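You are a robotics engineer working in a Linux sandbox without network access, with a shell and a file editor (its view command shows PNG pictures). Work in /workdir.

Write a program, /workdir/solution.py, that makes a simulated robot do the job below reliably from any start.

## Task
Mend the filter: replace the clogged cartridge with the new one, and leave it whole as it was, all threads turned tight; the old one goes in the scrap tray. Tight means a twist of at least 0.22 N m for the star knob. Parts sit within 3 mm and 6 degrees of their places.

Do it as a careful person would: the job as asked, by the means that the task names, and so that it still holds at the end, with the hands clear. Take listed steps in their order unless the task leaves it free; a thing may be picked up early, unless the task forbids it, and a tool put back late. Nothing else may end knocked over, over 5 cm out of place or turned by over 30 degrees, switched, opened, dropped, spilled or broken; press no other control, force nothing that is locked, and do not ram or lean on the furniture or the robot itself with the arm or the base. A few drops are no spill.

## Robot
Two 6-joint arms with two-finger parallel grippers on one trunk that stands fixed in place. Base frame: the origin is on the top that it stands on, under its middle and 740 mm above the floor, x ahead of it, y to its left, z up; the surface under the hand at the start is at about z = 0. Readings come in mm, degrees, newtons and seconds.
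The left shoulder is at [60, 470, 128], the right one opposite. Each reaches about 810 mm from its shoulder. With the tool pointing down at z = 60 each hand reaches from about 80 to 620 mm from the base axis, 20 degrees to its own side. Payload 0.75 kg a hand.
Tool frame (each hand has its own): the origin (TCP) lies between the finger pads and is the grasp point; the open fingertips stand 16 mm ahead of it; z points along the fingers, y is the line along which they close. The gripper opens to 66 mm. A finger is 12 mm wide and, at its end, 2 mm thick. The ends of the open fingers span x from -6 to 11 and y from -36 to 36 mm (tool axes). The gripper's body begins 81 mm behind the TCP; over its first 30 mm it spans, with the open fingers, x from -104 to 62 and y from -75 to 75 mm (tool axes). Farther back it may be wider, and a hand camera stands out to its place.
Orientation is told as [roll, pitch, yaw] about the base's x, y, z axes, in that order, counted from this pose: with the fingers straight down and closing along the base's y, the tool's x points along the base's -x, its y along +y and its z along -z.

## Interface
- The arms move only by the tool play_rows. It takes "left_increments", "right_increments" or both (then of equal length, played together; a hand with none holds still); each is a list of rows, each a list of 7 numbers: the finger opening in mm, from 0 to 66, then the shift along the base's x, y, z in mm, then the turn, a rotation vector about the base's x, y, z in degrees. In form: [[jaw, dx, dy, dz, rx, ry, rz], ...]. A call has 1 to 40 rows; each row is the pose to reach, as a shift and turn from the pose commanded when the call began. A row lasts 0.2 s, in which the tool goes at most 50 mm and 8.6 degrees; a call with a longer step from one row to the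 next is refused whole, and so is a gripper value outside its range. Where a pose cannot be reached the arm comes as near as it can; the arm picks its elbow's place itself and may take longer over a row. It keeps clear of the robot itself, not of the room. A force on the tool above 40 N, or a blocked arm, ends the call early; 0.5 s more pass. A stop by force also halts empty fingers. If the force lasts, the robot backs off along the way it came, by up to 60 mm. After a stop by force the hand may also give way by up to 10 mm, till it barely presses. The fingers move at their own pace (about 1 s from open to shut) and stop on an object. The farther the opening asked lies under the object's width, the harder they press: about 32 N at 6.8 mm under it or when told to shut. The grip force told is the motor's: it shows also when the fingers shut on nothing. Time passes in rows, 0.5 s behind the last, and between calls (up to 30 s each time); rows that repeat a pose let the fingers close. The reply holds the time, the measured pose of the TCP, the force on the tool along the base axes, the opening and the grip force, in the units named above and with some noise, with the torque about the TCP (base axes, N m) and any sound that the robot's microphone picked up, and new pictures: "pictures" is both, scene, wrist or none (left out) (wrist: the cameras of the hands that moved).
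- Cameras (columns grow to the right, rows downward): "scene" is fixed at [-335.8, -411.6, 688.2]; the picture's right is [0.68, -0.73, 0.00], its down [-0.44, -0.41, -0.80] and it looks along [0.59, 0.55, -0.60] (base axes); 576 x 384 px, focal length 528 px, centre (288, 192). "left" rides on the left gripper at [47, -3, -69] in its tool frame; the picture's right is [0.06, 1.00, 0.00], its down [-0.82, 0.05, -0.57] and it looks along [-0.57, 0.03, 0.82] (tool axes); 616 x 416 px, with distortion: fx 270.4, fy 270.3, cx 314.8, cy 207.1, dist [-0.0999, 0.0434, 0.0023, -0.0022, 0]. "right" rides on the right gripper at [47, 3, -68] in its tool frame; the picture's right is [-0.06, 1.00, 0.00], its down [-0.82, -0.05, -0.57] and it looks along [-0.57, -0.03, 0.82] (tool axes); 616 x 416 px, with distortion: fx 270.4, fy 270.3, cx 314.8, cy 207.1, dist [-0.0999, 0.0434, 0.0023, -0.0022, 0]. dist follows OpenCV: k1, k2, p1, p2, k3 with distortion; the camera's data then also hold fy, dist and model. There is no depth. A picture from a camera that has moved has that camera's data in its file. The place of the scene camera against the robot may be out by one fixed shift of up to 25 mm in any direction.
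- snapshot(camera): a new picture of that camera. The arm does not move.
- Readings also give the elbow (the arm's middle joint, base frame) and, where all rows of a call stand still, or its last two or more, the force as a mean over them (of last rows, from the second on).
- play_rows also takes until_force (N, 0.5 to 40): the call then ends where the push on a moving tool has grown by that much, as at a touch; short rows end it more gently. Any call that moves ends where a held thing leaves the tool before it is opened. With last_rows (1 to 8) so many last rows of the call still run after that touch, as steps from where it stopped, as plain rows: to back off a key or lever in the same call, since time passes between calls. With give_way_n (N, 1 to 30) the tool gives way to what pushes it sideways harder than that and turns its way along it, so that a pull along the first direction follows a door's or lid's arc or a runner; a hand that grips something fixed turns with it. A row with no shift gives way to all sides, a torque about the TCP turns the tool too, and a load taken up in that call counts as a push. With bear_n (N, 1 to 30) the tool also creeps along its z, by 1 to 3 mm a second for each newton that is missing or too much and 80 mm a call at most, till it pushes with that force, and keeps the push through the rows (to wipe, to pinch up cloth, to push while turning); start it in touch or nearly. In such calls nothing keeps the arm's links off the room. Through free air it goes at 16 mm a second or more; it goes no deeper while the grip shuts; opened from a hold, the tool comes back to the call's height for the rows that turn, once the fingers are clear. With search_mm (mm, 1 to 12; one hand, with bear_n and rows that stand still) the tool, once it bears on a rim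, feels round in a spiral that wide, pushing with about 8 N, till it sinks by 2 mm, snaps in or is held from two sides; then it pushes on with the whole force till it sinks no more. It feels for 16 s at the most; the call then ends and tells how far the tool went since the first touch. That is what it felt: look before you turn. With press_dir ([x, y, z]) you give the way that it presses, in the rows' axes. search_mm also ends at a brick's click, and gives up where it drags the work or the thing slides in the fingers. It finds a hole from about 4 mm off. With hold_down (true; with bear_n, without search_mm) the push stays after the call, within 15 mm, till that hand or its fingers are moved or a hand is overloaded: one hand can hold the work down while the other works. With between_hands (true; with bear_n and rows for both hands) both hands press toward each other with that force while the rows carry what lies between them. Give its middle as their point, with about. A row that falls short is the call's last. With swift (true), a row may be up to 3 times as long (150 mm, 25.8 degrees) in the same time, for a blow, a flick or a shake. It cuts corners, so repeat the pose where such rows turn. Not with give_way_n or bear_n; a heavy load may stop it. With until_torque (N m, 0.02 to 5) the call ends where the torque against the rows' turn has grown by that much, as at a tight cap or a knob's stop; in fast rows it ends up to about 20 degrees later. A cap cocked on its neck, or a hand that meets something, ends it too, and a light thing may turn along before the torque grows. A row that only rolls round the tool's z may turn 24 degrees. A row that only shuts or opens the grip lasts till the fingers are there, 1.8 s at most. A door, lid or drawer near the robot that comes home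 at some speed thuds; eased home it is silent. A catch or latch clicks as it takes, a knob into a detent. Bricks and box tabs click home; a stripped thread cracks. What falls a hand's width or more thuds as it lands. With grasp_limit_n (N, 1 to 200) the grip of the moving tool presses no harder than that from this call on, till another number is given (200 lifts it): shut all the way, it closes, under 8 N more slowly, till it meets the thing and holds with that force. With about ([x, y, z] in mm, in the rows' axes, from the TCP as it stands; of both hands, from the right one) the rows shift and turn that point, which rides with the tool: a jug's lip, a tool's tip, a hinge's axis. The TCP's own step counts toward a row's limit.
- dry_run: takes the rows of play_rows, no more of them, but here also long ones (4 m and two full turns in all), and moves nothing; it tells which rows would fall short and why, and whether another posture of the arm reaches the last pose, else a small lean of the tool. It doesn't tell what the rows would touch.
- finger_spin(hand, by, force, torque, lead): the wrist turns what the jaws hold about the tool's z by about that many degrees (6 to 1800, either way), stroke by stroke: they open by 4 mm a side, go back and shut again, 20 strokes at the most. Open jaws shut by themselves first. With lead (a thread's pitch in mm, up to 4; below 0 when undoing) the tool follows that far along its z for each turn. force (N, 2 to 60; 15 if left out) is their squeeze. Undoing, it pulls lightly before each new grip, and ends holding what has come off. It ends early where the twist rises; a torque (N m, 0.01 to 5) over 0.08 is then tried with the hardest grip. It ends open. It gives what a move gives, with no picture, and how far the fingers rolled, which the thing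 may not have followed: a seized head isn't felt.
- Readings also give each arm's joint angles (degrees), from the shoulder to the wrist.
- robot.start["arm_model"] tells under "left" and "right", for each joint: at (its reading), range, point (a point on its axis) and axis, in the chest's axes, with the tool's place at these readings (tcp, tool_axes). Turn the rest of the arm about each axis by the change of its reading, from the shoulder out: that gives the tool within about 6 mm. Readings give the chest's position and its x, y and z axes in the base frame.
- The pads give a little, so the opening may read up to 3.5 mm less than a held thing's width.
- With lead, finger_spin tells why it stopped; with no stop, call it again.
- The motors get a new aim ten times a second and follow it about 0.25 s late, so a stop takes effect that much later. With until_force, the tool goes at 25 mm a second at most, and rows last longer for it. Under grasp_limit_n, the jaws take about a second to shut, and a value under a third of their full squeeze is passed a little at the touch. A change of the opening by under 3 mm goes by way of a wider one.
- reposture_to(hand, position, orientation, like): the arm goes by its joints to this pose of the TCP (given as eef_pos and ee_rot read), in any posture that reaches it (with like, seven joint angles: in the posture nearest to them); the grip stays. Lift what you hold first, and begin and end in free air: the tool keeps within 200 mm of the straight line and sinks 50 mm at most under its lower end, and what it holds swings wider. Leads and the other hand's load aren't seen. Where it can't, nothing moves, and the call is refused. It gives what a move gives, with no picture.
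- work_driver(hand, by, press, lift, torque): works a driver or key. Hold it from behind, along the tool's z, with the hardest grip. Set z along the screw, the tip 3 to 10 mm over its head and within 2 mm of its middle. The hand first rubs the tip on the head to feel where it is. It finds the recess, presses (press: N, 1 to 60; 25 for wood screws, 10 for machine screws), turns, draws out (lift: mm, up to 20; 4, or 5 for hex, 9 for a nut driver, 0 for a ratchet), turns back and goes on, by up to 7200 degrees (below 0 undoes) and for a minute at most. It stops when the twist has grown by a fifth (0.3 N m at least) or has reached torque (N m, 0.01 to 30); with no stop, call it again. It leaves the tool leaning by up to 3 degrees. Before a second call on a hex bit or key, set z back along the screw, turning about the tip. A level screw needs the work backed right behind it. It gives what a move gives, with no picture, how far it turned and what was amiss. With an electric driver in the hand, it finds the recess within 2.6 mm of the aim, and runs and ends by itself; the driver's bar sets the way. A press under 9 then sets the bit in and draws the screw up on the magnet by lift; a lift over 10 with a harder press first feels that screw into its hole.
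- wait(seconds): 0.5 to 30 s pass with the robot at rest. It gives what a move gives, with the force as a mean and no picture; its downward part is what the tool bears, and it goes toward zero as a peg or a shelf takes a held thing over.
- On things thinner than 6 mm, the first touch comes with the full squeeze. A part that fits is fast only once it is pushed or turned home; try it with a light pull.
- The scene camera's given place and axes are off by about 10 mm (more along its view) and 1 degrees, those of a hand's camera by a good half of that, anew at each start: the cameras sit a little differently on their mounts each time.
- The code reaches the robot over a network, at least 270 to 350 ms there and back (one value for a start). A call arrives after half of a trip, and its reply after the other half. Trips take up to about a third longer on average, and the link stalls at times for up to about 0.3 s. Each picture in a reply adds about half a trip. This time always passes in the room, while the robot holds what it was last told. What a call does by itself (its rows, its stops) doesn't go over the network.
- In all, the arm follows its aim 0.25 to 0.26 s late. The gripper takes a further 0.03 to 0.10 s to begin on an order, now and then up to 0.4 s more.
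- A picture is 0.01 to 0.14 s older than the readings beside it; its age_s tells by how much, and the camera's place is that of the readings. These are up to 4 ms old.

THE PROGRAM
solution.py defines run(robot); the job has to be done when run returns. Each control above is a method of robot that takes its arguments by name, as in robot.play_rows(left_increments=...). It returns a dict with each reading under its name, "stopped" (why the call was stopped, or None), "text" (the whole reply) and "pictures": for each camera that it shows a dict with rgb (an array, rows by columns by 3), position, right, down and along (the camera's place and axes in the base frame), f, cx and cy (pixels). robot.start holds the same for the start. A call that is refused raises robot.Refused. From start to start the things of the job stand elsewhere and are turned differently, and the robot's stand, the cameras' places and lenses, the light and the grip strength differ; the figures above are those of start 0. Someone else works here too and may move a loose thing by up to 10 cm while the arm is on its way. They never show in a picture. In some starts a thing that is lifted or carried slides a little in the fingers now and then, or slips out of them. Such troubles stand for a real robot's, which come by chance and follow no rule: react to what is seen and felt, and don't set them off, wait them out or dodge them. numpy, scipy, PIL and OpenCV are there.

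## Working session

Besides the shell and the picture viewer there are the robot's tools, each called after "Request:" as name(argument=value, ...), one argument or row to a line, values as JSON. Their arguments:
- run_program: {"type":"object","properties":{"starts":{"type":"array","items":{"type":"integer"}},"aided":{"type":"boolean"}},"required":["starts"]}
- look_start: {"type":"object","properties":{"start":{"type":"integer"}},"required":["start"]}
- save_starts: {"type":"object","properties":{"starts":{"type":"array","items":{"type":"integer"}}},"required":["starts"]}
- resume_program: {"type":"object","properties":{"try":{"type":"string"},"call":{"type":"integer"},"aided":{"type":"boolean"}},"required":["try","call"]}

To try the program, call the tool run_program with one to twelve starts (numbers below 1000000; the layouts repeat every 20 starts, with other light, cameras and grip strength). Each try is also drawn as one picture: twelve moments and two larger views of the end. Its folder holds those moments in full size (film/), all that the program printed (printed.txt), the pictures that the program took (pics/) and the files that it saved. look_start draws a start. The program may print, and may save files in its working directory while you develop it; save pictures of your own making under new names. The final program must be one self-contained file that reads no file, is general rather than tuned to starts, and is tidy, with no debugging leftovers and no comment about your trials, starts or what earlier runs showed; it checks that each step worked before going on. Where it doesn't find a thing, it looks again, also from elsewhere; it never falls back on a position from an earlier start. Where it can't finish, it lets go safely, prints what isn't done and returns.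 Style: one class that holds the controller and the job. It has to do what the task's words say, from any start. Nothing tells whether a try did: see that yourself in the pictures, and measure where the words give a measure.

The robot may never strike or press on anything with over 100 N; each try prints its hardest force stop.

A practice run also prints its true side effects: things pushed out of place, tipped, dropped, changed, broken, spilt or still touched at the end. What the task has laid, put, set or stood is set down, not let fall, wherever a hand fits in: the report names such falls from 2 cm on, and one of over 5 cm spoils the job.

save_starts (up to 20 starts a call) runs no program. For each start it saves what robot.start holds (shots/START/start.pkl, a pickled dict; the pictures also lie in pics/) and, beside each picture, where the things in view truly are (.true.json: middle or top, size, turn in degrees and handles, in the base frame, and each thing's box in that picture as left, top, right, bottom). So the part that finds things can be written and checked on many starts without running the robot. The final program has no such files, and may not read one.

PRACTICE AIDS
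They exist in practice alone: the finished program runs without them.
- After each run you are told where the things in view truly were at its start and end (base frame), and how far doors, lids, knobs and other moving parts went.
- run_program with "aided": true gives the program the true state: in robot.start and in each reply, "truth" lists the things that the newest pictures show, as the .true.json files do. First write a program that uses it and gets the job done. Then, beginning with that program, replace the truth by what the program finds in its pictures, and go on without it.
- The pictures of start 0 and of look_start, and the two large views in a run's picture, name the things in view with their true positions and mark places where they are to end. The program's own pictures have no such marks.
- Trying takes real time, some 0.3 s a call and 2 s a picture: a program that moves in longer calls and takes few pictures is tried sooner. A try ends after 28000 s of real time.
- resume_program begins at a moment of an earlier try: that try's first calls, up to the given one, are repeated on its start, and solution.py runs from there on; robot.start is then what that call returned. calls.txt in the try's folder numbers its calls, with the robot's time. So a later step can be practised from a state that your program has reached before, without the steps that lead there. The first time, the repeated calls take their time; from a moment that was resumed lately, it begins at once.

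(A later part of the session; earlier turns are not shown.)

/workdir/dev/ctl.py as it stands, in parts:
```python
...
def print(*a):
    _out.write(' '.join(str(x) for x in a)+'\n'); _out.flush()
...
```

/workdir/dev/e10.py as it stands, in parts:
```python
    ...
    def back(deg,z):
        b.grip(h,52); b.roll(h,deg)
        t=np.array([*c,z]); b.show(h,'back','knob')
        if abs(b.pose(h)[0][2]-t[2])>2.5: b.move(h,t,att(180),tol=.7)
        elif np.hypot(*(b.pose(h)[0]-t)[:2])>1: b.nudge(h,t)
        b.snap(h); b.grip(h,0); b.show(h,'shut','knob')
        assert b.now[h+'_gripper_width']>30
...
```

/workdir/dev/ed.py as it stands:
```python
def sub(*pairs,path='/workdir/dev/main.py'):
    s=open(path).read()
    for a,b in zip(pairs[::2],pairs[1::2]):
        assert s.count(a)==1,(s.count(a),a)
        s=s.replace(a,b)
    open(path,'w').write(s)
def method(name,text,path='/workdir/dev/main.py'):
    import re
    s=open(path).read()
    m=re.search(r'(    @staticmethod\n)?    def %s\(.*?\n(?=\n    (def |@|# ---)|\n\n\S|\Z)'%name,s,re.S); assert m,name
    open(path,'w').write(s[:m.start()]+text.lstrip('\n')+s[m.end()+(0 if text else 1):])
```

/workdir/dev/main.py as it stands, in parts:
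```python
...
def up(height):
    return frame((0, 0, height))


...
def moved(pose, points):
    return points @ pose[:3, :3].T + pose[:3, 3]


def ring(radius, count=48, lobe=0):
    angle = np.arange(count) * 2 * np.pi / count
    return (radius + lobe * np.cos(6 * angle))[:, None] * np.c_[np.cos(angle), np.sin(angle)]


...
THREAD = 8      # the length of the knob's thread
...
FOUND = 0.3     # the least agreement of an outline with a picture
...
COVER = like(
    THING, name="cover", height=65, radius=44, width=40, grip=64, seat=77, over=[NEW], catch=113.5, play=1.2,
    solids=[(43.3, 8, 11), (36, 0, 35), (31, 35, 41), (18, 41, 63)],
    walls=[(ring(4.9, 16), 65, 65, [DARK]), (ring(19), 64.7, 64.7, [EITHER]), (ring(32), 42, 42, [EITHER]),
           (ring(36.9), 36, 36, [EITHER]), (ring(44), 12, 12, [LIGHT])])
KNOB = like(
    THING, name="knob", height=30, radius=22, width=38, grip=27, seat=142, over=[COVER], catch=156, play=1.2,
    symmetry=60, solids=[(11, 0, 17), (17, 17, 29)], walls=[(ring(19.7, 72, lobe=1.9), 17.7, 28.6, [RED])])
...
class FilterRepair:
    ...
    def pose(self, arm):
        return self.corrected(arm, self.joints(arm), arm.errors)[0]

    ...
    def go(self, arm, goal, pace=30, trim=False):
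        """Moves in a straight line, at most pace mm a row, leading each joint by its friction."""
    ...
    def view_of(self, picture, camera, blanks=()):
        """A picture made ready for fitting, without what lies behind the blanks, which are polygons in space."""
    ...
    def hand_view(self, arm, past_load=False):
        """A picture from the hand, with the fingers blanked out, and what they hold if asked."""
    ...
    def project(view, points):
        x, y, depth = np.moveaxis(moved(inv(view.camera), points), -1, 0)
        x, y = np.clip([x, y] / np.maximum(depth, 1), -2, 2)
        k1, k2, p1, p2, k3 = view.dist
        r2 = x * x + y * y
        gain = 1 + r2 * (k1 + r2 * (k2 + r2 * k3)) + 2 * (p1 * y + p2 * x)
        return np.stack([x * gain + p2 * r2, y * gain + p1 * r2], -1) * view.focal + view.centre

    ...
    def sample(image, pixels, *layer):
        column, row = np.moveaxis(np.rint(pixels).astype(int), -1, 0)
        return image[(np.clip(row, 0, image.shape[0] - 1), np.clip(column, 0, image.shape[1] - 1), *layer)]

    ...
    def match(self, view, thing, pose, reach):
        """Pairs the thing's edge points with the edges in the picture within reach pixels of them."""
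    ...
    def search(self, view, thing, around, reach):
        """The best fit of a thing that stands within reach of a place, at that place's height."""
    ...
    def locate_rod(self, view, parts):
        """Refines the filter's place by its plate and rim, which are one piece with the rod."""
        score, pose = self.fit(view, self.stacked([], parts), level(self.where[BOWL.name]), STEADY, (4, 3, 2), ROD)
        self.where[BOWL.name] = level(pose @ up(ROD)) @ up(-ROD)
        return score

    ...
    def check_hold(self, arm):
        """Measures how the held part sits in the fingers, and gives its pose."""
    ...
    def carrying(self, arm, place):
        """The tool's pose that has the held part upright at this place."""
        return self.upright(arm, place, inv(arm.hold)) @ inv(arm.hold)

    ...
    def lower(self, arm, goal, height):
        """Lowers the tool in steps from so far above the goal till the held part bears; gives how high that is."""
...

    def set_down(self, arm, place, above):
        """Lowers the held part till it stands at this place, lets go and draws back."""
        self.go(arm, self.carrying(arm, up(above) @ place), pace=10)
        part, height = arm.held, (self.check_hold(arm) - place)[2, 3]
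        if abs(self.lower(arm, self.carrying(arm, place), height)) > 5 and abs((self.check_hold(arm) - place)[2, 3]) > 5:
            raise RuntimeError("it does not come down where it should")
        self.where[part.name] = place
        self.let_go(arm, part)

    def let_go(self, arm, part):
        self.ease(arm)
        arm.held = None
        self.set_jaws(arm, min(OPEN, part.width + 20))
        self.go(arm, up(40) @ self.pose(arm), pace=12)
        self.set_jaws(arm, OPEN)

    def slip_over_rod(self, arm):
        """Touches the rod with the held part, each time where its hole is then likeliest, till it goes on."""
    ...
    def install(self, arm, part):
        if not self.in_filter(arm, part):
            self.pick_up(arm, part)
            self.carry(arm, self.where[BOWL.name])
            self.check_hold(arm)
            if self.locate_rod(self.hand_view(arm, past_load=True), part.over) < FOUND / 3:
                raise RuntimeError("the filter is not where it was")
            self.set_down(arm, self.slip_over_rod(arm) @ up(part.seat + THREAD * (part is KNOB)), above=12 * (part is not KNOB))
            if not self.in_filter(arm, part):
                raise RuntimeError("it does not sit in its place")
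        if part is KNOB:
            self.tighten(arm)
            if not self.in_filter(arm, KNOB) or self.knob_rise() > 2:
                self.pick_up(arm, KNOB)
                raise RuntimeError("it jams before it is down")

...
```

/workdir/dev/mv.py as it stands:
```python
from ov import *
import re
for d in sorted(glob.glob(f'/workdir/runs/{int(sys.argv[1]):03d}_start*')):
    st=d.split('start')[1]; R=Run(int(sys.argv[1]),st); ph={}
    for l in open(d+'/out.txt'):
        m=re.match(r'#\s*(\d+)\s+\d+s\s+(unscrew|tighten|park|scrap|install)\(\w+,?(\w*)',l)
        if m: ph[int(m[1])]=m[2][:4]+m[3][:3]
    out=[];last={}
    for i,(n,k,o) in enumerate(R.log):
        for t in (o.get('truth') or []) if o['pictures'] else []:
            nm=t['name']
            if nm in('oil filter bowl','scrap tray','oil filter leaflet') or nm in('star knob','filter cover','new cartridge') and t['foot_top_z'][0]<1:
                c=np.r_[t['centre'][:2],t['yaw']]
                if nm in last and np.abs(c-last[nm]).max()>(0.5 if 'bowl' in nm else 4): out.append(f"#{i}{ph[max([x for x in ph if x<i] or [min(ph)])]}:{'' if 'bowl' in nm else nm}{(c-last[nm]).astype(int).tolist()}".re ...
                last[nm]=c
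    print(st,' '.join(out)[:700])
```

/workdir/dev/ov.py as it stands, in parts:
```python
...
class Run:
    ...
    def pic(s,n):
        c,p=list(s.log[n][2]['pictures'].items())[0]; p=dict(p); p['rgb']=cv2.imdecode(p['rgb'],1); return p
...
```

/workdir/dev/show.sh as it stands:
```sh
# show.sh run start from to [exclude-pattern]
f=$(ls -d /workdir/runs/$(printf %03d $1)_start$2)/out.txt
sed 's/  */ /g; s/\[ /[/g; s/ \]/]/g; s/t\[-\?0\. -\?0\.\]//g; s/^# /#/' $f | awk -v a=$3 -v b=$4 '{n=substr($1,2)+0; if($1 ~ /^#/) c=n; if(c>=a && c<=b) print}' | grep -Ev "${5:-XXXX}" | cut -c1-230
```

```bash
cd /workdir/dev; cat > t28.py <<'E'
import re,glob,sys,collections
import numpy as np
num=r'-?\d+\.?\d*'
for run in sys.argv[1:]:
  for f in sorted(glob.glob(f'/workdir/runs/{int(run):03d}_start*/out.txt')):
    L=open(f).read().split('\n'); step=None; out=[]
    for i,l in enumerate(L):
        m=re.search(r' (park|scrap|install)\((\w+),([\w ]+)\)$',l)
        if m: step=m[1][:3]+m[3][:3]
        if re.search(r' lower\(',l) and step in('insnew','inscov'):
            s=[]
            for g in L[i+1:]:
                if ' go(' not in g: break
                a,b=g.split('->'); z0=float(re.findall(num,a.split('[')[1])[2]); z1=float(re.findall(num,b.split('[')[1])[2]); F=float(re.findall(num,b.split('F[')[1])[2])
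                s.append(f'{z1-z0:+.1f}/{F:.0f}')
            out.append(step+' '+' '.join(s))
    print(f.split('/')[-2],' | '.join(out))
E
python t28.py 25 28; python slips.py 16 17 18 20 25 28 2>&1 | tail -30 | cut -c1-200
```

```text
025_start56 insnew -2.0/0 -0.1/0 +3.0/13 | inscov -3.1/0 -1.7/7 +3.1/6
025_start57 insnew -3.7/-1 -0.1/0 +2.8/4 | inscov -0.7/0 +0.2/0 +3.4/7
025_start58 insnew -2.4/0 -1.8/1 +2.9/9 | inscov -1.0/6 +3.7/15
025_start59 insnew -4.1/-0 +1.4/-0 +3.1/8 | inscov -0.3/1 +2.9/12
025_start60 insnew -1.6/1 +1.6/1 +3.1/11 | inscov -1.7/3 +3.1/12
025_start61 insnew -1.8/0 -1.2/2 +3.1/13 | inscov -1.0/2 +4.0/4
025_start62 insnew +0.2/2 -2.3/7 +2.8/9 | inscov -1.7/0 -0.8/1 +2.7/10
025_start63 insnew -1.5/1 +2.8/4 | inscov +1.0/0 -0.9/12 +4.1/11
025_start65 insnew -2.2/-1 -1.3/2 +2.8/13 | inscov -1.7/3 +3.0/9
025_start66 insnew -2.0/-1 -0.1/2 +3.0/13 | inscov -2.7/0 -1.1/4 +3.9/8
025_start67 insnew -1.4/2 -1.9/1 +2.8/12 | inscov -1.3/6 +3.1/10
025_start68 insnew -3.2/-1 -0.3/-0 +3.1/7 | inscov -4.2/-0 +0.6/1 +2.6/11
028_start64 insnew +0.3/0 +4.3/2 | insnew -1.4/2 +0.4/2 -1.3/1 +0.9/1 -0.7/2 -1.0/2 +2.5/16 +6.2/24 | insnew -1.6/2 -0.8/2 +2.9/13 | inscov -1.3/0 +0.1/0 +4.0/13
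028_start69 insnew -1.5/2 -2.1/1 +2.7/10 | inscov -2.2/1 -2.3/10 +2.6/9
028_start70 insnew -2.0/5 +2.8/10 | inscov -0.5/1 -0.4/4 +4.2/16
028_start71 insnew -2.0/8 +2.8/13 | inscov -1.8/1 -0.9/-1 +3.7/2
028_start72 insnew -1.2/1 -0.4/2 +3.1/13 | inscov -2.0/-4 -1.8/4 +3.2/13
028_start73 insnew -2.4/7 +2.6/12 | inscov -2.5/-2 -0.9/2 +3.7/12
028_start74 insnew -1.3/1 -1.3/1 +3.3/13 | inscov -2.3/0 -1.8/2 +2.7/11
028_start75 insnew -0.9/2 +2.8/10 | inscov -0.4/6 +4.6/5
028_start78 insnew -2.4/0 -1.7/4 +3.1/9 | inscov -3.2/1 -2.0/8 +3.0/10
028_start79 insnew -0.7/-0 +1.7/-0 +2.9/6 | inscov -1.1/4 +3.9/5
028_start85 insnew -2.0/2 -1.6/1 +3.0/12 | inscov -0.5/0 -0.5/0 -0.7/1 -0.4/1 -0.1/2 -0.4/1 -0.1/1 +3.0/18 | inscov +0.1/1 +0.2/1 -1.1/1 -1.2/2 -0.2/0 +0.4/1 +0.2/0 +3.3/12 | inscov -1.1/0 -0.3/1 -0.8/1 -1.2/1 -0.6/2 -0.7/2 -0.9/1 +2.8/18 | inscov -0.3/1 +0.3/0 -0.7/1 +0.4/1 +0.3/2 +0.0/0 -0.1/2 +3.3/18 | inscov +0.0/2 +0.3/1 -1.0/1 +0.2/1 +0.0/1 +0.3/1 +0.9/1 +3.0/14 | inscov -0.4/1 -1.0/1 -0.5/2 +0.4/2 +0.4/1 +0.5/1 -0.2/2 +3.3/15 | inscov -1.3/0 -0.3/0 -0.1/2 -0.1/2 -1.0/1 -2.0/1 +0.2/-0 +3.0/15 | inscov -0.6/0 -1.2/1 -0.7/0 -1.0/1 -0.3/1 -1.1/1 -1.0/1 +3.1/12 | inscov -1.2/2 -1.8/1 -0.7/1 -1.4/1 -1.1/2 -0.4/1 -1.0/1 +3.2/14 | inscov -0.4/1 -0.6/1 -0.4/2 -0.2/1 -0.9/1 -0.8/-0 -0.6/2 +3.0/15 | inscov -0.8/1 -0.8/0 +0.0/1 +0.0/-1 -0.8/0 -0.4/1 -0.5/1 +3.1/16 | inscov +0.3/2 +0.3/2 -0.3/1 +0.8/0 +0.1/1 -0.8/2 -0.5/1 +2.9/18
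028_start88 insnew -3.1/-1 -1.2/0 +2.6/8 | inscov -1.0/-0 -0.3/4 +4.5/10
017_start25 158 clogged cartridge w52 after 8s [138. -53. 188.] -> ([141.0, -46.0, 67.0], 0)
017_start25 245 filter cover w38 after 4s [ 340. -514.  176.] -> ([316.0, -517.0, 33.0], 0)
017_start30 170 clogged cartridge w52 after 6s [244. -40. 193.] -> ([240.0, -43.0, 67.0], 0)
018_start32 201 new cartridge w53 after 5s [166. 239. 164.] -> ([154.0, 241.0, 45.0], 0)
018_start36 139 filter cover w38 after 18s [ 346. -451.  171.] -> ([344.0, -430.0, 33.0], 0)
018_start39 178 clogged cartridge w52 after 13s [223. 179. 244.] -> ([304.0, 158.0, 26.0], 90)
018_start43 130 filter cover w38 after 18s [ 256. -523.  172.] -> ([168.0, -629.0, 34.0], 121)
020_start46 105 star knob w37 after 24s [ 246. -196.   76.] -> ([201.0, -419.0, 17.0], 65)
020_start52 243 filter cover w39 after 8s [261. 387. 112.] -> ([280.0, 467.0, 33.0], 0)
020_start52 262 filter cover w38 after 10s [209. 196. 111.] -> ([241.0, 239.0, 33.0], 0)
020_start52 281 filter cover w39 after 8s [220. 179. 112.] -> ([214.0, 177.0, 40.0], 14)
020_start54 234 filter cover w38 after 6s [344. 418. 114.] -> ([336.0, 407.0, 33.0], 0)
028_start64 172 clogged cartridge w52 after 7s [159.  51. 200.] -> ([161.0, 50.0, 67.0], 0)
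028_start71 241 filter cover w12 after 6s [ 346. -450.  109.] -> ([298.0, -439.0, 33.0], 0)
028_start72 246 filter cover w2 after 13s [225. 167. 240.] -> ([255.0, 253.0, 33.0], 0)
028_start74 257 filter cover w38 after 9s [228. 235. 112.] -> ([227.0, 279.0, 33.0], 0)
```

```bash
cd /workdir/dev; sh show.sh 28 88 296 330
```

```text
#296 650s go(right,[302.3 -394.1 204.2]t[-0.3 -1.1]b-163) -> [303.3 -394.6 205.5]t[-0.4 -1.1]b-163 F[0.5 0.1 -3.8] Tz -0.04 w 37.0
#297 656s go(right,[192.9 -4.7 204.2]t[0.7 -0.9]b-106) -> [192.8 -2.7 201.9]t[0.9 -0.7]b-106 F[-1.7 -7.9 -3.4] Tz -0.03 w 37.0
#298 656s check_hold(right) -> [192.8 -1.9 175.6]t[0. 0.3]b74 TRUE [190. 2. 191.] sc 0.63 hold [-0.6 -0.3 26.3]t[0.7 -1.1]b180 F[-1.7 -7.9 -3.4]
#299 656s locate_rod((cover)) -> 0.38 [192.8 -3.9 0.]b179 TRUE [190. 0. 78.]
#299 656s slip_over_rod(right)
#300 660s go(right,[192.8 -4.8 187.3]t[0.9 -1.]b-106) -> [192.3 -3.4 185.3]t[0.9 -0.7]b-106 F[2.8 9.7 3.] Tz 0.00 w 37.0
#301 661s nudge(right,[192.8 -4.8 187.3]t[0.9 -1.]b-106) -> [194.2 -6.1 185.3]t[1. -0.3]b-106 F[1.8 6.2 -0.7] Tz -0.05 w 37.0
#302 662s nudge(right,[192.8 -4.8 187.3]t[0.9 -1.]b-106) -> [193. -5.4 185.9]t[1.2 -0.5]b-106 F[1.1 7.1 1.4] Tz 0.00 w 37.0
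#303 664s nudge(right,[192.8 -4.8 187.3]t[0.9 -1.]b-106) -> [192.5 -5. 186.]t[1.4 -0.8]b-106 F[1.7 7.3 1.] Tz 0.01 w 37.0
#303 664s align(right,[192.8 -4.8 187.3]t[0.9 -1.]b-106) -> [192.5 -5. 186.]t[1.4 -0.8]b-106 F[1.7 7.3 1.] Tz 0.01 w 37.0
#304 666s go(right,[192.8 -4.8 176.3]t[0.9 -1.]b-106) -> [192.8 -4.7 175.3]t[0.9 -1.]b-106 F[3. 11.2 3.3] Tz 0.08 w 37.0
#305 666s check_hold(right) -> [192.9 -3.6 149.]t[-0.1 -0.7]b74 TRUE [190. 0. 165.] sc 0.63 hold [-0.8 -0.3 26.3]t[0.1 -1.1]b180 F[3. 11.2 3.3]
#305 666s set_down(right,[192.9 -3.7 150.]b179)
#306 668s go(right,[192.8 -4.6 176.3]t[1. -0.4]b-106) -> [192.8 -4.6 175.2]t[1. -0.3]b-106 F[-2.2 -8.2 -2.9] Tz -0.01 w 37.0
#307 668s check_hold(right) -> [192.9 -3.7 149.]t[0. -0.4]b74 TRUE [190. 0. 165.] sc 0.63 hold [-0.9 -0.2 26.2]t[-0.3 -0.9]b180 F[-2.2 -8.2 -2.9]
#307 668s lower(right,[192.8 -4.5 176.2]t[0.9 0.1]b-106,-1.00)
#308 670s go(right,[192.8 -4.5 173.2]t[0.9 0.1]b-106) -> [192.8 -4.6 175.3]t[0.9 -0.3]b-106 F[-2.3 -7.9 -0.5] Tz -0.02 w 37.0
#308 670s let_go(right,knob)
#309 671s ease(right) -> [192.8 -4.6 175.3]t[0.9 -0.2]b-106 F[1.1 0.4 -1.4] Tz 0.05 w 37.0
#310 673s set_jaws(right,58) -> [193.1 -4.7 175.3]t[0.8 -0.2]b-106 F[0.5 0.8 -0.4] Tz -0.01 w 58.0
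#311 675s go(right,[193.1 -4.7 215.3]t[0.8 -0.2]b-106) -> [192.8 -3.7 213.6]t[0.9 -0.1]b-106 F[-2. -6.8 -3.1] Tz 0.00 w 58.0
#312 677s set_jaws(right,66) -> [192.9 -3.6 213.7]t[0.9 -0.1]b-106 F[-2.3 -6.2 -3.4] Tz -0.01 w 66.1
#312 677s in_filter(right,knob)
#312 677s find(right,filter,filter)
#313 678s go(right,[187.4 -23.1 205.]b-106) -> [187.8 -21.9 204.1]b-106 F[2.4 9.3 2.8] Tz -0.04 w 66.1
#314 678s search(filter,[192.8 -3.9 0.]b179,120) -> (0.61,[192.8 -4.7 0.3]t[-0. 0.1]b179) TRUE [190. 0. 78.]
#314 678s search(filter,[192.8 -3.9 0.]b179,120) -> (0.37,[192.8 -4.7 0.3]t[0. 0.1]b-1) TRUE [190. 0. 78.]
#314 678s search(filter,[192.8 -3.9 0.]b179,120) -> (0.33,[192.8 -4.2 -0.1]t[0. 0.1]b179) TRUE [190. 0. 78.]
#314 678s search(knob,[192.8 -4.5 146.3]t[-0. 0.1]b179,10) -> (0.79,[192.9 -4.1 149.4]b14) TRUE [190. 0. 165.]
#314 678s locate_rod((cover,knob)) -> 0.61 [192.9 -4.4 0.2]b179 TRUE [190. 0. 78.]
#314 678s tighten(right)
#314 678s approach(right,knob,120.00,[0. 0. 27.]b180)
#315 689s go(right,[192.9 -4.1 212.4]b14) -> [192.4 -2.5 211.7]t[-0.1 0.1]b14 F[-2.5 -8. -3.4] Tz -0.01 w 66.1
#316 689s search(knob,[192.9 -4.1 149.4]b14,10) -> (0.80,[192.8 -4.2 149.7]t[0.1 -0.]b14) TRUE [190. 0. 165.]
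#316 689s align(right,[192.8 -4.2 211.7]b14) -> [192.4 -2.5 211.7]t[-0.1 0.1]b14 F[-2.5 -8. -3.4] Tz -0.01 w 66.1
#317 693s go(right,[192.8 -4.2 176.7]b14) -> [192.1 -3. 175.2]t[-0. 0.1]b14 F[2.6 9. 3.2] Tz -0.04 w 66.1
#318 693s search(knob,[192.8 -4.2 149.7]t[0.1 -0.]b14,10) -> (0.79,[192.8 -4.1 149.4]t[0.1 -0.]b14) TRUE [190. 0. 165.]
#319 695s nudge(right,[192.8 -4.1 176.4]b14) -> [192.2 -4.6 175.6]t[-0.1 0.4]b14 F[3.2 7.4 0.3] Tz 0.02 w 66.1
#319 695s align(right,[192.8 -4.1 176.4]b14) -> [192.2 -4.6 175.6]t[-0.1 0.4]b14 F[3.2 7.4 0.3] Tz 0.02 w 66.1
#320 697s set_jaws(right,0) -> [192.1 -4.8 175.8]t[-0.3 0.4]b14 F[1. 5.7 0.3] Tz 0.01 w 37.0
#321 698s go(right,[192.1 -4.8 173.8]t[-0.3 0.4]b14) -> [192.1 -4.5 175.8]t[-0.4 0.]b14 F[2.8 8.9 3.8] Tz -0.01 w 37.0
#322 702s roll(right,-240) -> [195.2 -5.9 175.]t[-0.5 0.2]b135 F[0.9 2.9 -0.4] Tz 0.04 w 37.0
#323 703s set_jaws(right,56) -> [195.1 -5.8 175.1]t[-0.5 0.1]b134 F[0.7 2.3 -0.5] Tz 0.00 w 56.0
#324 706s roll(right,240) -> [193.7 -5.8 175.7]t[-0.3 0.]b14 F[0.9 3.8 -1.2] Tz 0.02 w 56.0
#325 706s search(knob,[192.8 -4.1 149.4]t[0.1 -0.]b14,10) -> (0.79,[195. -5.2 148.7]t[0.1 -0.1]b15) TRUE [192. -1. 164.]
#326 708s nudge(right,[195. -5.2 175.7]b15) -> [194.8 -5.2 175.7]t[-0.7 -0.1]b14 F[1.3 2.2 0.4] Tz 0.03 w 56.0
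#326 708s align(right,[195. -5.2 175.7]b15) -> [194.8 -5.2 175.7]t[-0.7 -0.1]b14 F[1.3 2.2 0.4] Tz 0.03 w 56.0
#327 710s set_jaws(right,0) -> [195.2 -5.5 175.8]t[-0.8 -0.1]b14 F[0.1 0.3 1.1] Tz 0.03 w 37.0
#328 711s go(right,[195.2 -5.5 173.8]t[-0.8 -0.1]b14) -> [195.1 -5.6 175.8]t[-0.8 -0.5]b14 F[0.4 4.1 2.1] Tz -0.02 w 37.0
#329 715s roll(right,-240) -> [194.4 -5.3 175.1]t[-1. -0.4]b135 F[2.6 4.2 0.9] Tz 0.08 w 37.0
#330 716s set_jaws(right,56) -> [194.4 -5.4 175.1]t[-1. -0.4]b134 F[-0.5 -1.8 -0.9] Tz 0.00 w 56.0
```

```bash
cd /workdir/dev; cat > t29.py <<'E'
import re,glob,sys,collections
import numpy as np
num=r'-?\d+\.?\d*'
T=collections.defaultdict(list)
for run in sys.argv[1:]:
  for f in sorted(glob.glob(f'/workdir/runs/{int(run):03d}_start*/out.txt')):
    L=open(f).read().split('\n'); step=None; rods=[]
    for i,l in enumerate(L):
        m=re.search(r' (park|scrap|install)\((\w+),([\w ]+)\)$',l)
        if m: step=m[1][:3]+m[3][:3]
        if 'locate_rod' in l and '->' in l: rods.append(np.array(re.findall(num,l.split('->')[1].split('[')[1])[:2],float))
        if ' slip_over_rod(' in l:
            n=0
            for g in L[i+1:]:
                if 'set_down' in g or 'RAISED' in g: break
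                if 'check_hold' in g: n+=1; foot=np.array(re.findall(num,g.split('->')[1].split('[')[1])[:2],float)
            if n: T[step].append((n,*(rods[-1]-rods[-2]),*(foot-rods[-1])))
for k,v in T.items():
    v=np.array(v); print(k,collections.Counter(v[:,0].astype(int).tolist()),'shift rms',np.sqrt((v[:,1:3]**2).mean(0)).round(2),'max',np.abs(v[:,1:3]).max(0).round(1),'foot',np.sqrt((v[:,3:]**2).mean(0)).round(2))
E
python t29.py 16 17 18 20 25 28; for r in 16 17 18 20 25; do python mv.py $r 2>/dev/null| grep '#' | cut -c1-160; done
```

```text
insnew Counter({1: 68}) shift rms [0.29 0.49] max [0.7 1.7] foot [0.56 0.59]
inscov Counter({1: 64, 2: 1}) shift rms [0.21 0.21] max [0.5 0.9] foot [0.62 0.46]
inskno Counter({1: 63, 2: 1, 7: 1}) shift rms [0.33 0.39] max [1.1 1.7] foot [0.35 0.42]
10 #274instkno:[1,0,0] #306tigh:[-1,0,0]
11 #275instkno:star knob[23,-63,1]
13 #251instkno:star knob[53,-21,6]
21 #224instcov:filter cover[67,-29,3]
25 #166scraclo:[0,3,0] #252instcov:filter cover[-24,-7,-5]
26 #255instkno:star knob[44,-88,14]
27 #147parkcov:star knob[1,-13,-16] #274instkno:star knob[-65,9,-2]
28 #51unsc:[1,-1,0] #191instnew:new cartridge[-53,-7,1] #302tigh:[-1,0,0]
30 #178scraclo:[-1,7,4] #218instnew:new cartridge[58,47,1] #340tigh:[1,-1,-1] #361tigh:[1,0,-1]
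32 #185instnew:new cartridge[-55,29,-1] #207instnew:new cartridge[-6,0,7]
33 #255instkno:star knob[-22,-93,-3]
34 #230instcov:filter cover[-66,30,0]
36 #170scraclo:filter cover[3,-20,-4] #244instcov:filter cover[65,-34,1]
38 #257instkno:star knob[22,91,0]
40 #192instnew:new cartridge[-64,-58,3]
45 #267instkno:star knob[-65,24,3]
48 #139parkcov:oil filter leaflet[6,1,2] #229instcov:filter cover[-91,-43,-1]
49 #63unsc:[1,-1,-1]
50 #343tigh:[0,-1,0]
52 #225instcov:filter cover[34,51,-3] #249instcov:filter cover[-16,-68,-7] #268instcov:filter cover[-39,-228,-40] #287instcov:filter cover[-27,-62,-10]
54 #240instcov:filter cover[-6,-9,3] #244instcov:filter cover[69,2,-7]
59 #94unsc:[1,0,0] #285instkno:[0,-1,0] #332tigh:[0,0,-1]
62 #246instcov:filter cover[-62,23,-3] #364tigh:[2,-1,-1]
66 #204instnew:new cartridge[3,84,0] #339tigh:[1,-1,-1]
67 #280instkno:star knob[-82,7,3]
68 #242instcov:filter cover[-32,59,8] #257instcov:oil filter leaflet[5,2,1]
```

```bash
cd /workdir/dev; python - <<'E'
from ed import *
sub('''            if self.locate_rod(self.hand_view(arm, past_load=True), part.over) < FOUND / 3:
                raise RuntimeError("the filter is not where it was")
            self.set_down(arm, self.slip_over_rod(arm) @ up(part.seat + THREAD * (part is KNOB)), above=12 * (part is not KNOB))
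''','''            hides_filter = part is COVER
            if not hides_filter and self.locate_rod(self.hand_view(arm, past_load=True), part.over) < FOUND / 3:
                raise RuntimeError("the filter is not where it was")
            seat, above = (part.seat + THREAD, 0) if part is KNOB else (part.seat, 12)
            self.set_down(arm, self.slip_over_rod(arm) @ up(seat), above)
''')
method('set_down','''
    def set_down(self, arm, place, above):
        """Lowers the held part till it stands at this place, lets go and draws back."""
        def height():
            return (self.check_hold(arm) - place)[2, 3]

        for _ in range(3):
            self.go(arm, self.carrying(arm, up(above) @ place), pace=10)
            start = height()
            if abs(self.lower(arm, self.carrying(arm, place), start)) < 5 or abs(height()) < 5:
                self.where[arm.held.name] = place
                self.let_go(arm, arm.held)
                return
        raise RuntimeError("it does not come down where it should")
''')
E
cat > t30.py <<'E'
import re,glob,sys,collections
import numpy as np
num=r'-?\d+\.?\d*'
T=collections.defaultdict(list)
for run in sys.argv[1:]:
  for f in sorted(glob.glob(f'/workdir/runs/{int(run):03d}_start*/out.txt')):
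    L=open(f).read().split('\n'); step='survey'; tag=f.split('/')[-2]; group={}
    for i,l in enumerate(L):
        m=re.search(r' (park|scrap|install)\((\w+),([\w ]+)\)$',l)
        if m: step=m[1][:3]+m[3][:3]
        m=re.match(r'# *(\d+)',l); n=m and m[1]
        m=re.search(r'search\(([\w ]+),.*,(\d+)\) -> \((%s)'%num,l)
        if m:
            k=(step,m[1],m[2],n); group[k]=max(group.get(k,-1),float(m[3]))
        m=re.search(r'check_hold.* sc (%s)'%num,l)
        if m: T[step,'hold',''].append((float(m[1]),tag,n))
    for k,v in group.items(): T[k[:3]].append((v,tag,k[3]))
for k,v in sorted(T.items()):
    v.sort(); print(k,len(v),'med',v[len(v)//2][0],' '.join(f'{a}@{b[1:3]}:{b[9:]}#{c}' for a,b,c in v[:4]))
E
python t30.py 20 25 28
```

```text
('inscov', 'cover', '10') 203 med 0.71 -0.03@25:62#246 0.0@20:48#229 0.0@20:54#244 -0.0@25:68#242
('inscov', 'cover', '120') 69 med 0.72 0.42@20:52#299 0.43@20:52#289 0.55@28:74#269 0.6@28:74#267
('inscov', 'filter', '120') 92 med 0.68 0.57@25:62#253 0.59@20:52#297 0.59@25:62#240 0.6@20:52#287
('inscov', 'hold', '') 161 med 0.63 0.54@28:74#278 0.55@20:50#246 0.55@25:61#257 0.55@28:74#291
('inskno', 'filter', '120') 101 med 0.65 0.57@25:62#318 0.57@28:69#313 0.58@20:44#294 0.59@20:45#303
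('inskno', 'hold', '') 132 med 0.63 0.58@28:72#306 0.58@28:72#310 0.58@28:72#312 0.6@20:44#286
('inskno', 'knob', '10') 532 med 0.78 -0.05@28:69#279 -0.04@20:45#267 -0.03@20:45#263 -0.03@20:45#272
('inskno', 'knob', '120') 37 med 0.81 0.79@20:47#257 0.79@28:72#290 0.8@20:44#259 0.8@25:58#280
('insnew', 'filter', '120') 86 med 0.67 0.54@25:62#205 0.57@25:62#207 0.6@20:52#220 0.6@25:62#238
('insnew', 'hold', '') 145 med 0.55 0.39@20:44#217 0.4@28:74#232 0.43@20:52#211 0.44@20:51#217
('insnew', 'new cartridge', '10') 147 med 0.64 0.03@25:66#204 0.05@28:85#214 0.12@20:44#195 0.14@20:45#195
('insnew', 'new cartridge', '120') 40 med 0.77 0.53@28:74#209 0.55@20:54#194 0.71@25:60#209 0.72@28:64#221
('parcov', 'cover', '10') 105 med 0.7 0.57@28:85#146 0.59@25:61#138 0.6@25:62#139 0.6@28:69#143
('parcov', 'filter', '120') 35 med 0.69 0.64@20:50#118 0.65@25:62#134 0.65@28:69#138 0.66@20:45#127
('parcov', 'hold', '') 71 med 0.64 0.57@28:78#150 0.58@20:48#128 0.59@28:74#141 0.6@20:54#130
('parcov', 'new cartridge', '125') 35 med 0.64 0.14@20:53#138 0.15@25:63#141 0.18@28:73#146 0.2@25:65#135
('parkno', 'filter', '120') 36 med 0.64 0.58@25:62#48 0.58@28:85#56 0.59@28:69#52 0.61@20:51#43
('parkno', 'hold', '') 72 med 0.64 0.61@20:44#110 0.61@28:71#114 0.62@20:45#115 0.62@20:47#100
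('parkno', 'knob', '10') 442 med 0.79 0.72@28:69#92 0.72@28:70#99 0.73@20:53#69 0.73@28:70#59
('parkno', 'knob', '120') 3 med 0.3 0.08@20:46#111 0.3@20:46#117 0.3@20:46#128
('parkno', 'knob', '200') 5 med 0.25 0.08@20:46#120 0.1@20:46#124 0.25@20:46#122 0.3@20:46#126
('parkno', 'knob', '400') 1 med 0.46 0.46@20:46#112
('parkno', 'new cartridge', '125') 36 med 0.64 0.11@28:73#116 0.12@25:63#112 0.12@25:65#108 0.14@20:53#110
('scrclo', 'clogged cartridge', '10') 108 med 0.57 0.33@28:74#175 0.34@20:54#160 0.41@25:66#168 0.47@20:54#155
('scrclo', 'clogged cartridge', '120') 35 med 0.67 0.58@28:73#198 0.63@20:48#184 0.63@20:51#191 0.63@20:55#190
('scrclo', 'filter', '120') 48 med 0.67 0.59@20:50#148 0.6@25:62#168 0.61@25:62#170 0.61@25:66#163
('scrclo', 'hold', '') 70 med 0.65 0.56@28:74#180 0.57@25:59#168 0.57@28:79#180 0.58@25:58#184
('scrclo', 'tray', '120') 74 med 0.63 0.34@20:51#160 0.46@28:72#159 0.5@20:49#174 0.51@20:45#158
('scrclo', 'tray', '230') 11 med 0.54 0.28@20:51#157 0.39@20:49#171 0.42@20:44#152 0.5@20:47#148
('survey', 'filter', '240') 36 med 0.62 0.44@20:47#8 0.51@25:67#8 0.55@25:62#8 0.56@20:54#8
('survey', 'knob', '100') 324 med 0.74 0.21@28:74#30 0.44@25:56#34 0.46@25:57#30 0.48@28:70#10
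('survey', 'new cartridge', '120') 64 med 0.77 0.48@28:74#42 0.61@28:74#40 0.67@28:85#46 0.69@20:45#38
('survey', 'new cartridge', '400') 36 med 0.66 0.58@20:47#8 0.58@28:64#8 0.59@20:52#8 0.61@20:51#8
('survey', 'tray', '120') 35 med 0.63 0.17@28:85#19 0.23@28:78#19 0.23@28:88#19 0.27@25:56#19
('survey', 'tray', '200') 7 med 0.67 0.56@28:85#21 0.57@28:88#21 0.6@28:88#23 0.67@28:78#21
('survey', 'tray', '230') 24 med 0.39 0.26@25:66#16 0.28@25:60#16 0.29@25:58#16 0.3@25:67#16
```

```bash
cd /workdir/dev; python ov.py 28:74:175,232,42 25:66:168 28:72:159 28:85:19; sh show.sh 28 74 168 180
```

```text
#168 369s search(filter,[164.7 97. 0.]t[0.1 0.1]b180,120) -> (0.66,[165.3 96.4 0.1]t[-0. 0.2]b-0) TRUE [160. 100. 78.]
#168 369s search(filter,[164.7 97. 0.]t[0.1 0.1]b180,120) -> (0.61,[165.3 96.3 0.5]t[0. 0.3]b180) TRUE [160. 100. 78.]
#168 369s search(filter,[164.7 97. 0.]t[0.1 0.1]b180,120) -> (0.63,[165.3 96.3 0.2]t[-0.1 0.1]b-0) TRUE [160. 100. 78.]
#168 369s search(clogged cartridge,[165.3 96.5 22.1]t[-0. 0.2]b-0,10) -> (0.48,[165.7 96.8 22.]t[-0.3 -0.]b1) TRUE [160. 100. 67.]
#168 369s locate_rod((clogged cartridge)) -> 0.75 [165.3 96.8 0.4]b-0 TRUE [160. 100. 78.]
#169 369s has_way(right,[165.2 94.1 105.6]t[-3.6 -19.3]b-101,clogged cartridge) -> True
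#169 369s take(right,clogged cartridge,0,[-2.7 0. 83.5]t[-19.6 -0.]b180)
#169 369s approach(right,clogged cartridge,0,[-2.7 0. 83.5]t[-19.6 -0.]b180)
#170 374s go(right,[165.2 94.1 201.]t[-3.6 -19.3]b-101) -> [165.5 93. 201.9]t[-3.5 -18.9]b-101 F[0.5 4.4 1.4] Tz -0.01 w 66.0
#171 376s go(right,[165.2 94.1 144.6]t[-3.6 -19.3]b-101) -> [164.2 92.6 143.2]t[-3.5 -19.3]b-101 F[0.9 5.7 1.3] Tz 0.04 w 66.0
#172 376s search(clogged cartridge,[165.7 96.8 22.]t[-0.3 -0.]b1,10) -> (0.52,[165.7 97.5 21.8]t[-0.2 0.2]b0) TRUE [160. 100. 67.]
#173 378s nudge(right,[165.2 94.9 143.2]t[-3.6 -19.3]b-101) -> [165.9 94.8 145.2]t[-3.9 -20.]b-100 F[0.9 -0.5 -0.5] Tz 0.02 w 66.0
#173 378s align(right,[165.2 94.9 143.2]t[-3.6 -19.3]b-101) -> [165.9 94.8 145.2]t[-3.9 -20.]b-100 F[0.9 -0.5 -0.5] Tz 0.02 w 66.0
#174 381s go(right,[165.2 94.9 105.3]t[-3.6 -19.3]b-101) -> [164.2 94.4 101.7]t[-3.4 -18.9]b-100 F[-0.1 -0.7 1.5] Tz 0.00 w 66.0
#175 381s search(clogged cartridge,[165.7 97.5 21.8]t[-0.2 0.2]b0,10) -> (0.33,[165. 97.7 22.]t[-0.1 0.1]b0) TRUE [160. 100. 67.]
#176 383s go(right,[164.5 95. 105.6]t[-3.6 -19.3]b-100) -> [165. 95.3 101.8]t[-3.7 -19.2]b-100 F[0.7 3.3 -0.4] Tz -0.02 w 66.0
#177 385s go(right,[164.5 95. 105.6]t[-3.6 -19.3]b-100) -> [164.6 96.1 106.]t[-3.7 -19.2]b-100 F[-0.1 1.5 -2.8] Tz -0.02 w 66.0
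#177 385s align(right,[164.5 95. 105.6]t[-3.6 -19.3]b-100) -> [164.6 96.1 106.]t[-3.7 -19.2]b-100 F[-0.1 1.5 -2.8] Tz -0.02 w 66.0
#178 386s set_jaws(right,0) -> [164.3 95.7 107.5]t[-3.6 -19.2]b-100 F[1.1 4.7 0.4] Tz 0.01 w 52.6
#179 394s go(right,[164.3 95.7 253.5]t[-3.6 -19.2]b-100) -> [164.7 96.3 250.]t[-3.3 -18.7]b-100 F[-1.7 -8.9 -5.3] Tz -0.01 w 52.6
#180 394s check_hold(right) -> [164.8 96.4 165.7]t[0.4 0.9]b79 TRUE [159. 99. 211.] sc 0.56 hold [27.9 -0.3 79.5]t[19.9 0.1]b-179 F[-1.7 -8.9 -5.3]
```

View /tmp/a.png

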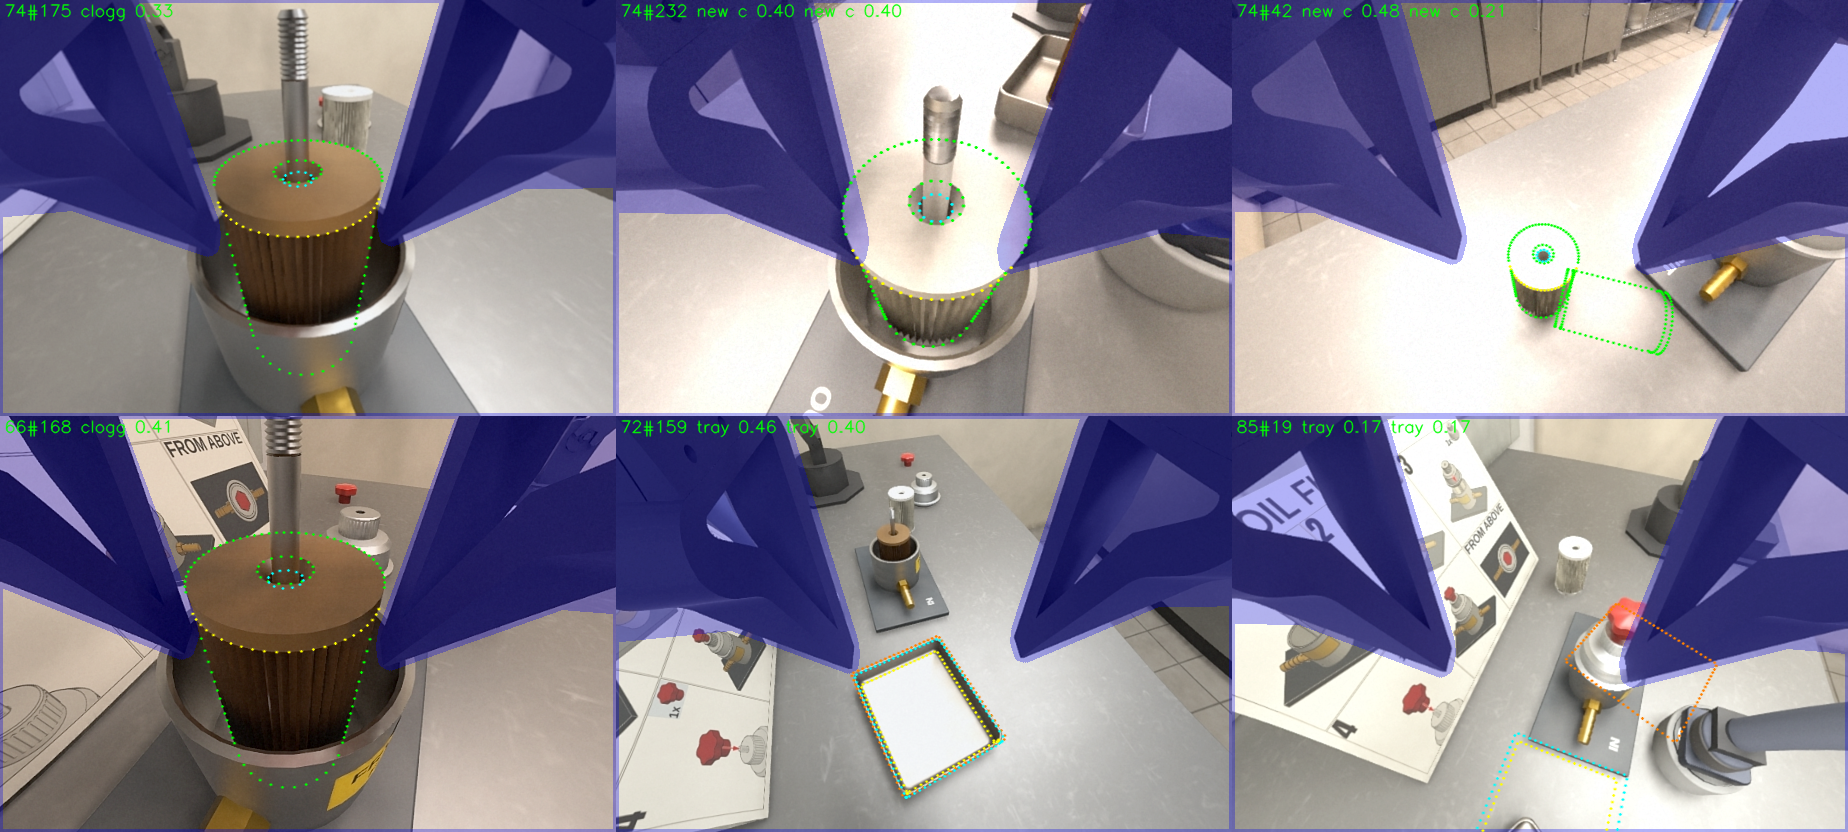

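```bash
cd /workdir/dev; grep -h -B1 "approach RAISED RuntimeError it is not where\|take RAISED RuntimeError it is not where" ../runs/0{16,17,18,20,24,25,26,27,28}_start*/out.txt | grep search | sed 's/  */ /g' | sed -E 's/.*search\(([a-z ]+),.*-> \(([-0-9.]+),.*/\2 \1/' | sort -rn | head -24 | tr '\n' ';'; cat > t31.py <<'E'
from ov import *
import collections
Z=collections.defaultdict(list)
for run in (25,26,27,28):
  for d in sorted(glob.glob(f'/workdir/runs/{run:03d}_start*')):
    st=d.split('start')[1]; R=Run(run,st); j=R.j
    for f in R.fits:
        if f[0]!='search': continue
        th,around,reach=f[2]; sc,pose=f[4]
        if 'cartridge' not in th.name or th.turn: continue
        t=f[5].get(th.name)
        if not t or norm(np.array(t['centre'][:2])-pose[:2,3])>22 or t.get('tilt',0)>5: continue
        view=j.view_of(R.pic(f[1][0]),*f[1][1:])
        inside = j.project(view, moved(pose, np.insert(ring(18, 16), 2, th.height, axis=1)))
        red, _, blue = np.median(j.sample(view.rgb, inside), axis=0)
        Z[th.name,'scene' in R.log[f[1][0]][2]['pictures']].append((round(float(red/blue/view.red_cast),2),run,st,f[1][0],round(sc,2)))
for k,v in Z.items():
    v.sort(); print(k,len(v),v[:4],v[-4:])
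E
echo; python t31.py
```

```text
0.66 knob;0.35 new cartridge;0.30 clogged cartridge;0.29 new cartridge;0.28 cover;0.28 cover;0.27 cover;0.24 cover;0.22 new cartridge;0.19 knob;0.14 cover;0.08 knob;0.07 new cartridge;0.07 new cartridge;0.05 new cartridge;0.05 cover;0.03 new cartridge;0.03 new cartridge;0.03 knob;0.03 cover;0.02 new cartridge;0.01 cover;0.00 knob;0.00 cover;
('new cartridge', True) 174 [(0.83, 28, '79', 8, 0.66), (0.85, 27, '21', 1, 0.65), (0.85, 27, '21', 8, 0.66), (0.85, 27, '21', 136, 0.66)] [(1.04, 25, '62', 1, 0.66), (1.04, 26, '20', 172, 0.69), (1.04, 28, '75', 114, 0.68), (1.04, 28, '75', 144, 0.69)]
('new cartridge', False) 246 [(0.85, 25, '66', 214, 0.75), (0.85, 28, '74', 40, 0.61), (0.86, 28, '74', 42, 0.48), (0.86, 28, '74', 209, 0.53)] [(1.05, 28, '75', 208, 0.77), (1.05, 28, '75', 235, 0.68), (1.06, 25, '62', 213, 0.71), (1.07, 28, '72', 40, 0.81)]
('clogged cartridge', False) 198 [(1.08, 27, '18', 342, 0.0), (1.27, 27, '10', 430, 0.36), (1.28, 27, '10', 328, 0.33), (1.31, 28, '72', 189, 0.7)] [(2.0, 27, '10', 335, 0.33), (2.09, 27, '19', 355, 0.56), (2.14, 27, '19', 359, 0.62), (2.24, 27, '19', 361, 0.7)]
('clogged cartridge', True) 1 [(2.17, 27, '18', 287, 0.49)] [(2.17, 27, '18', 287, 0.49)]
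```

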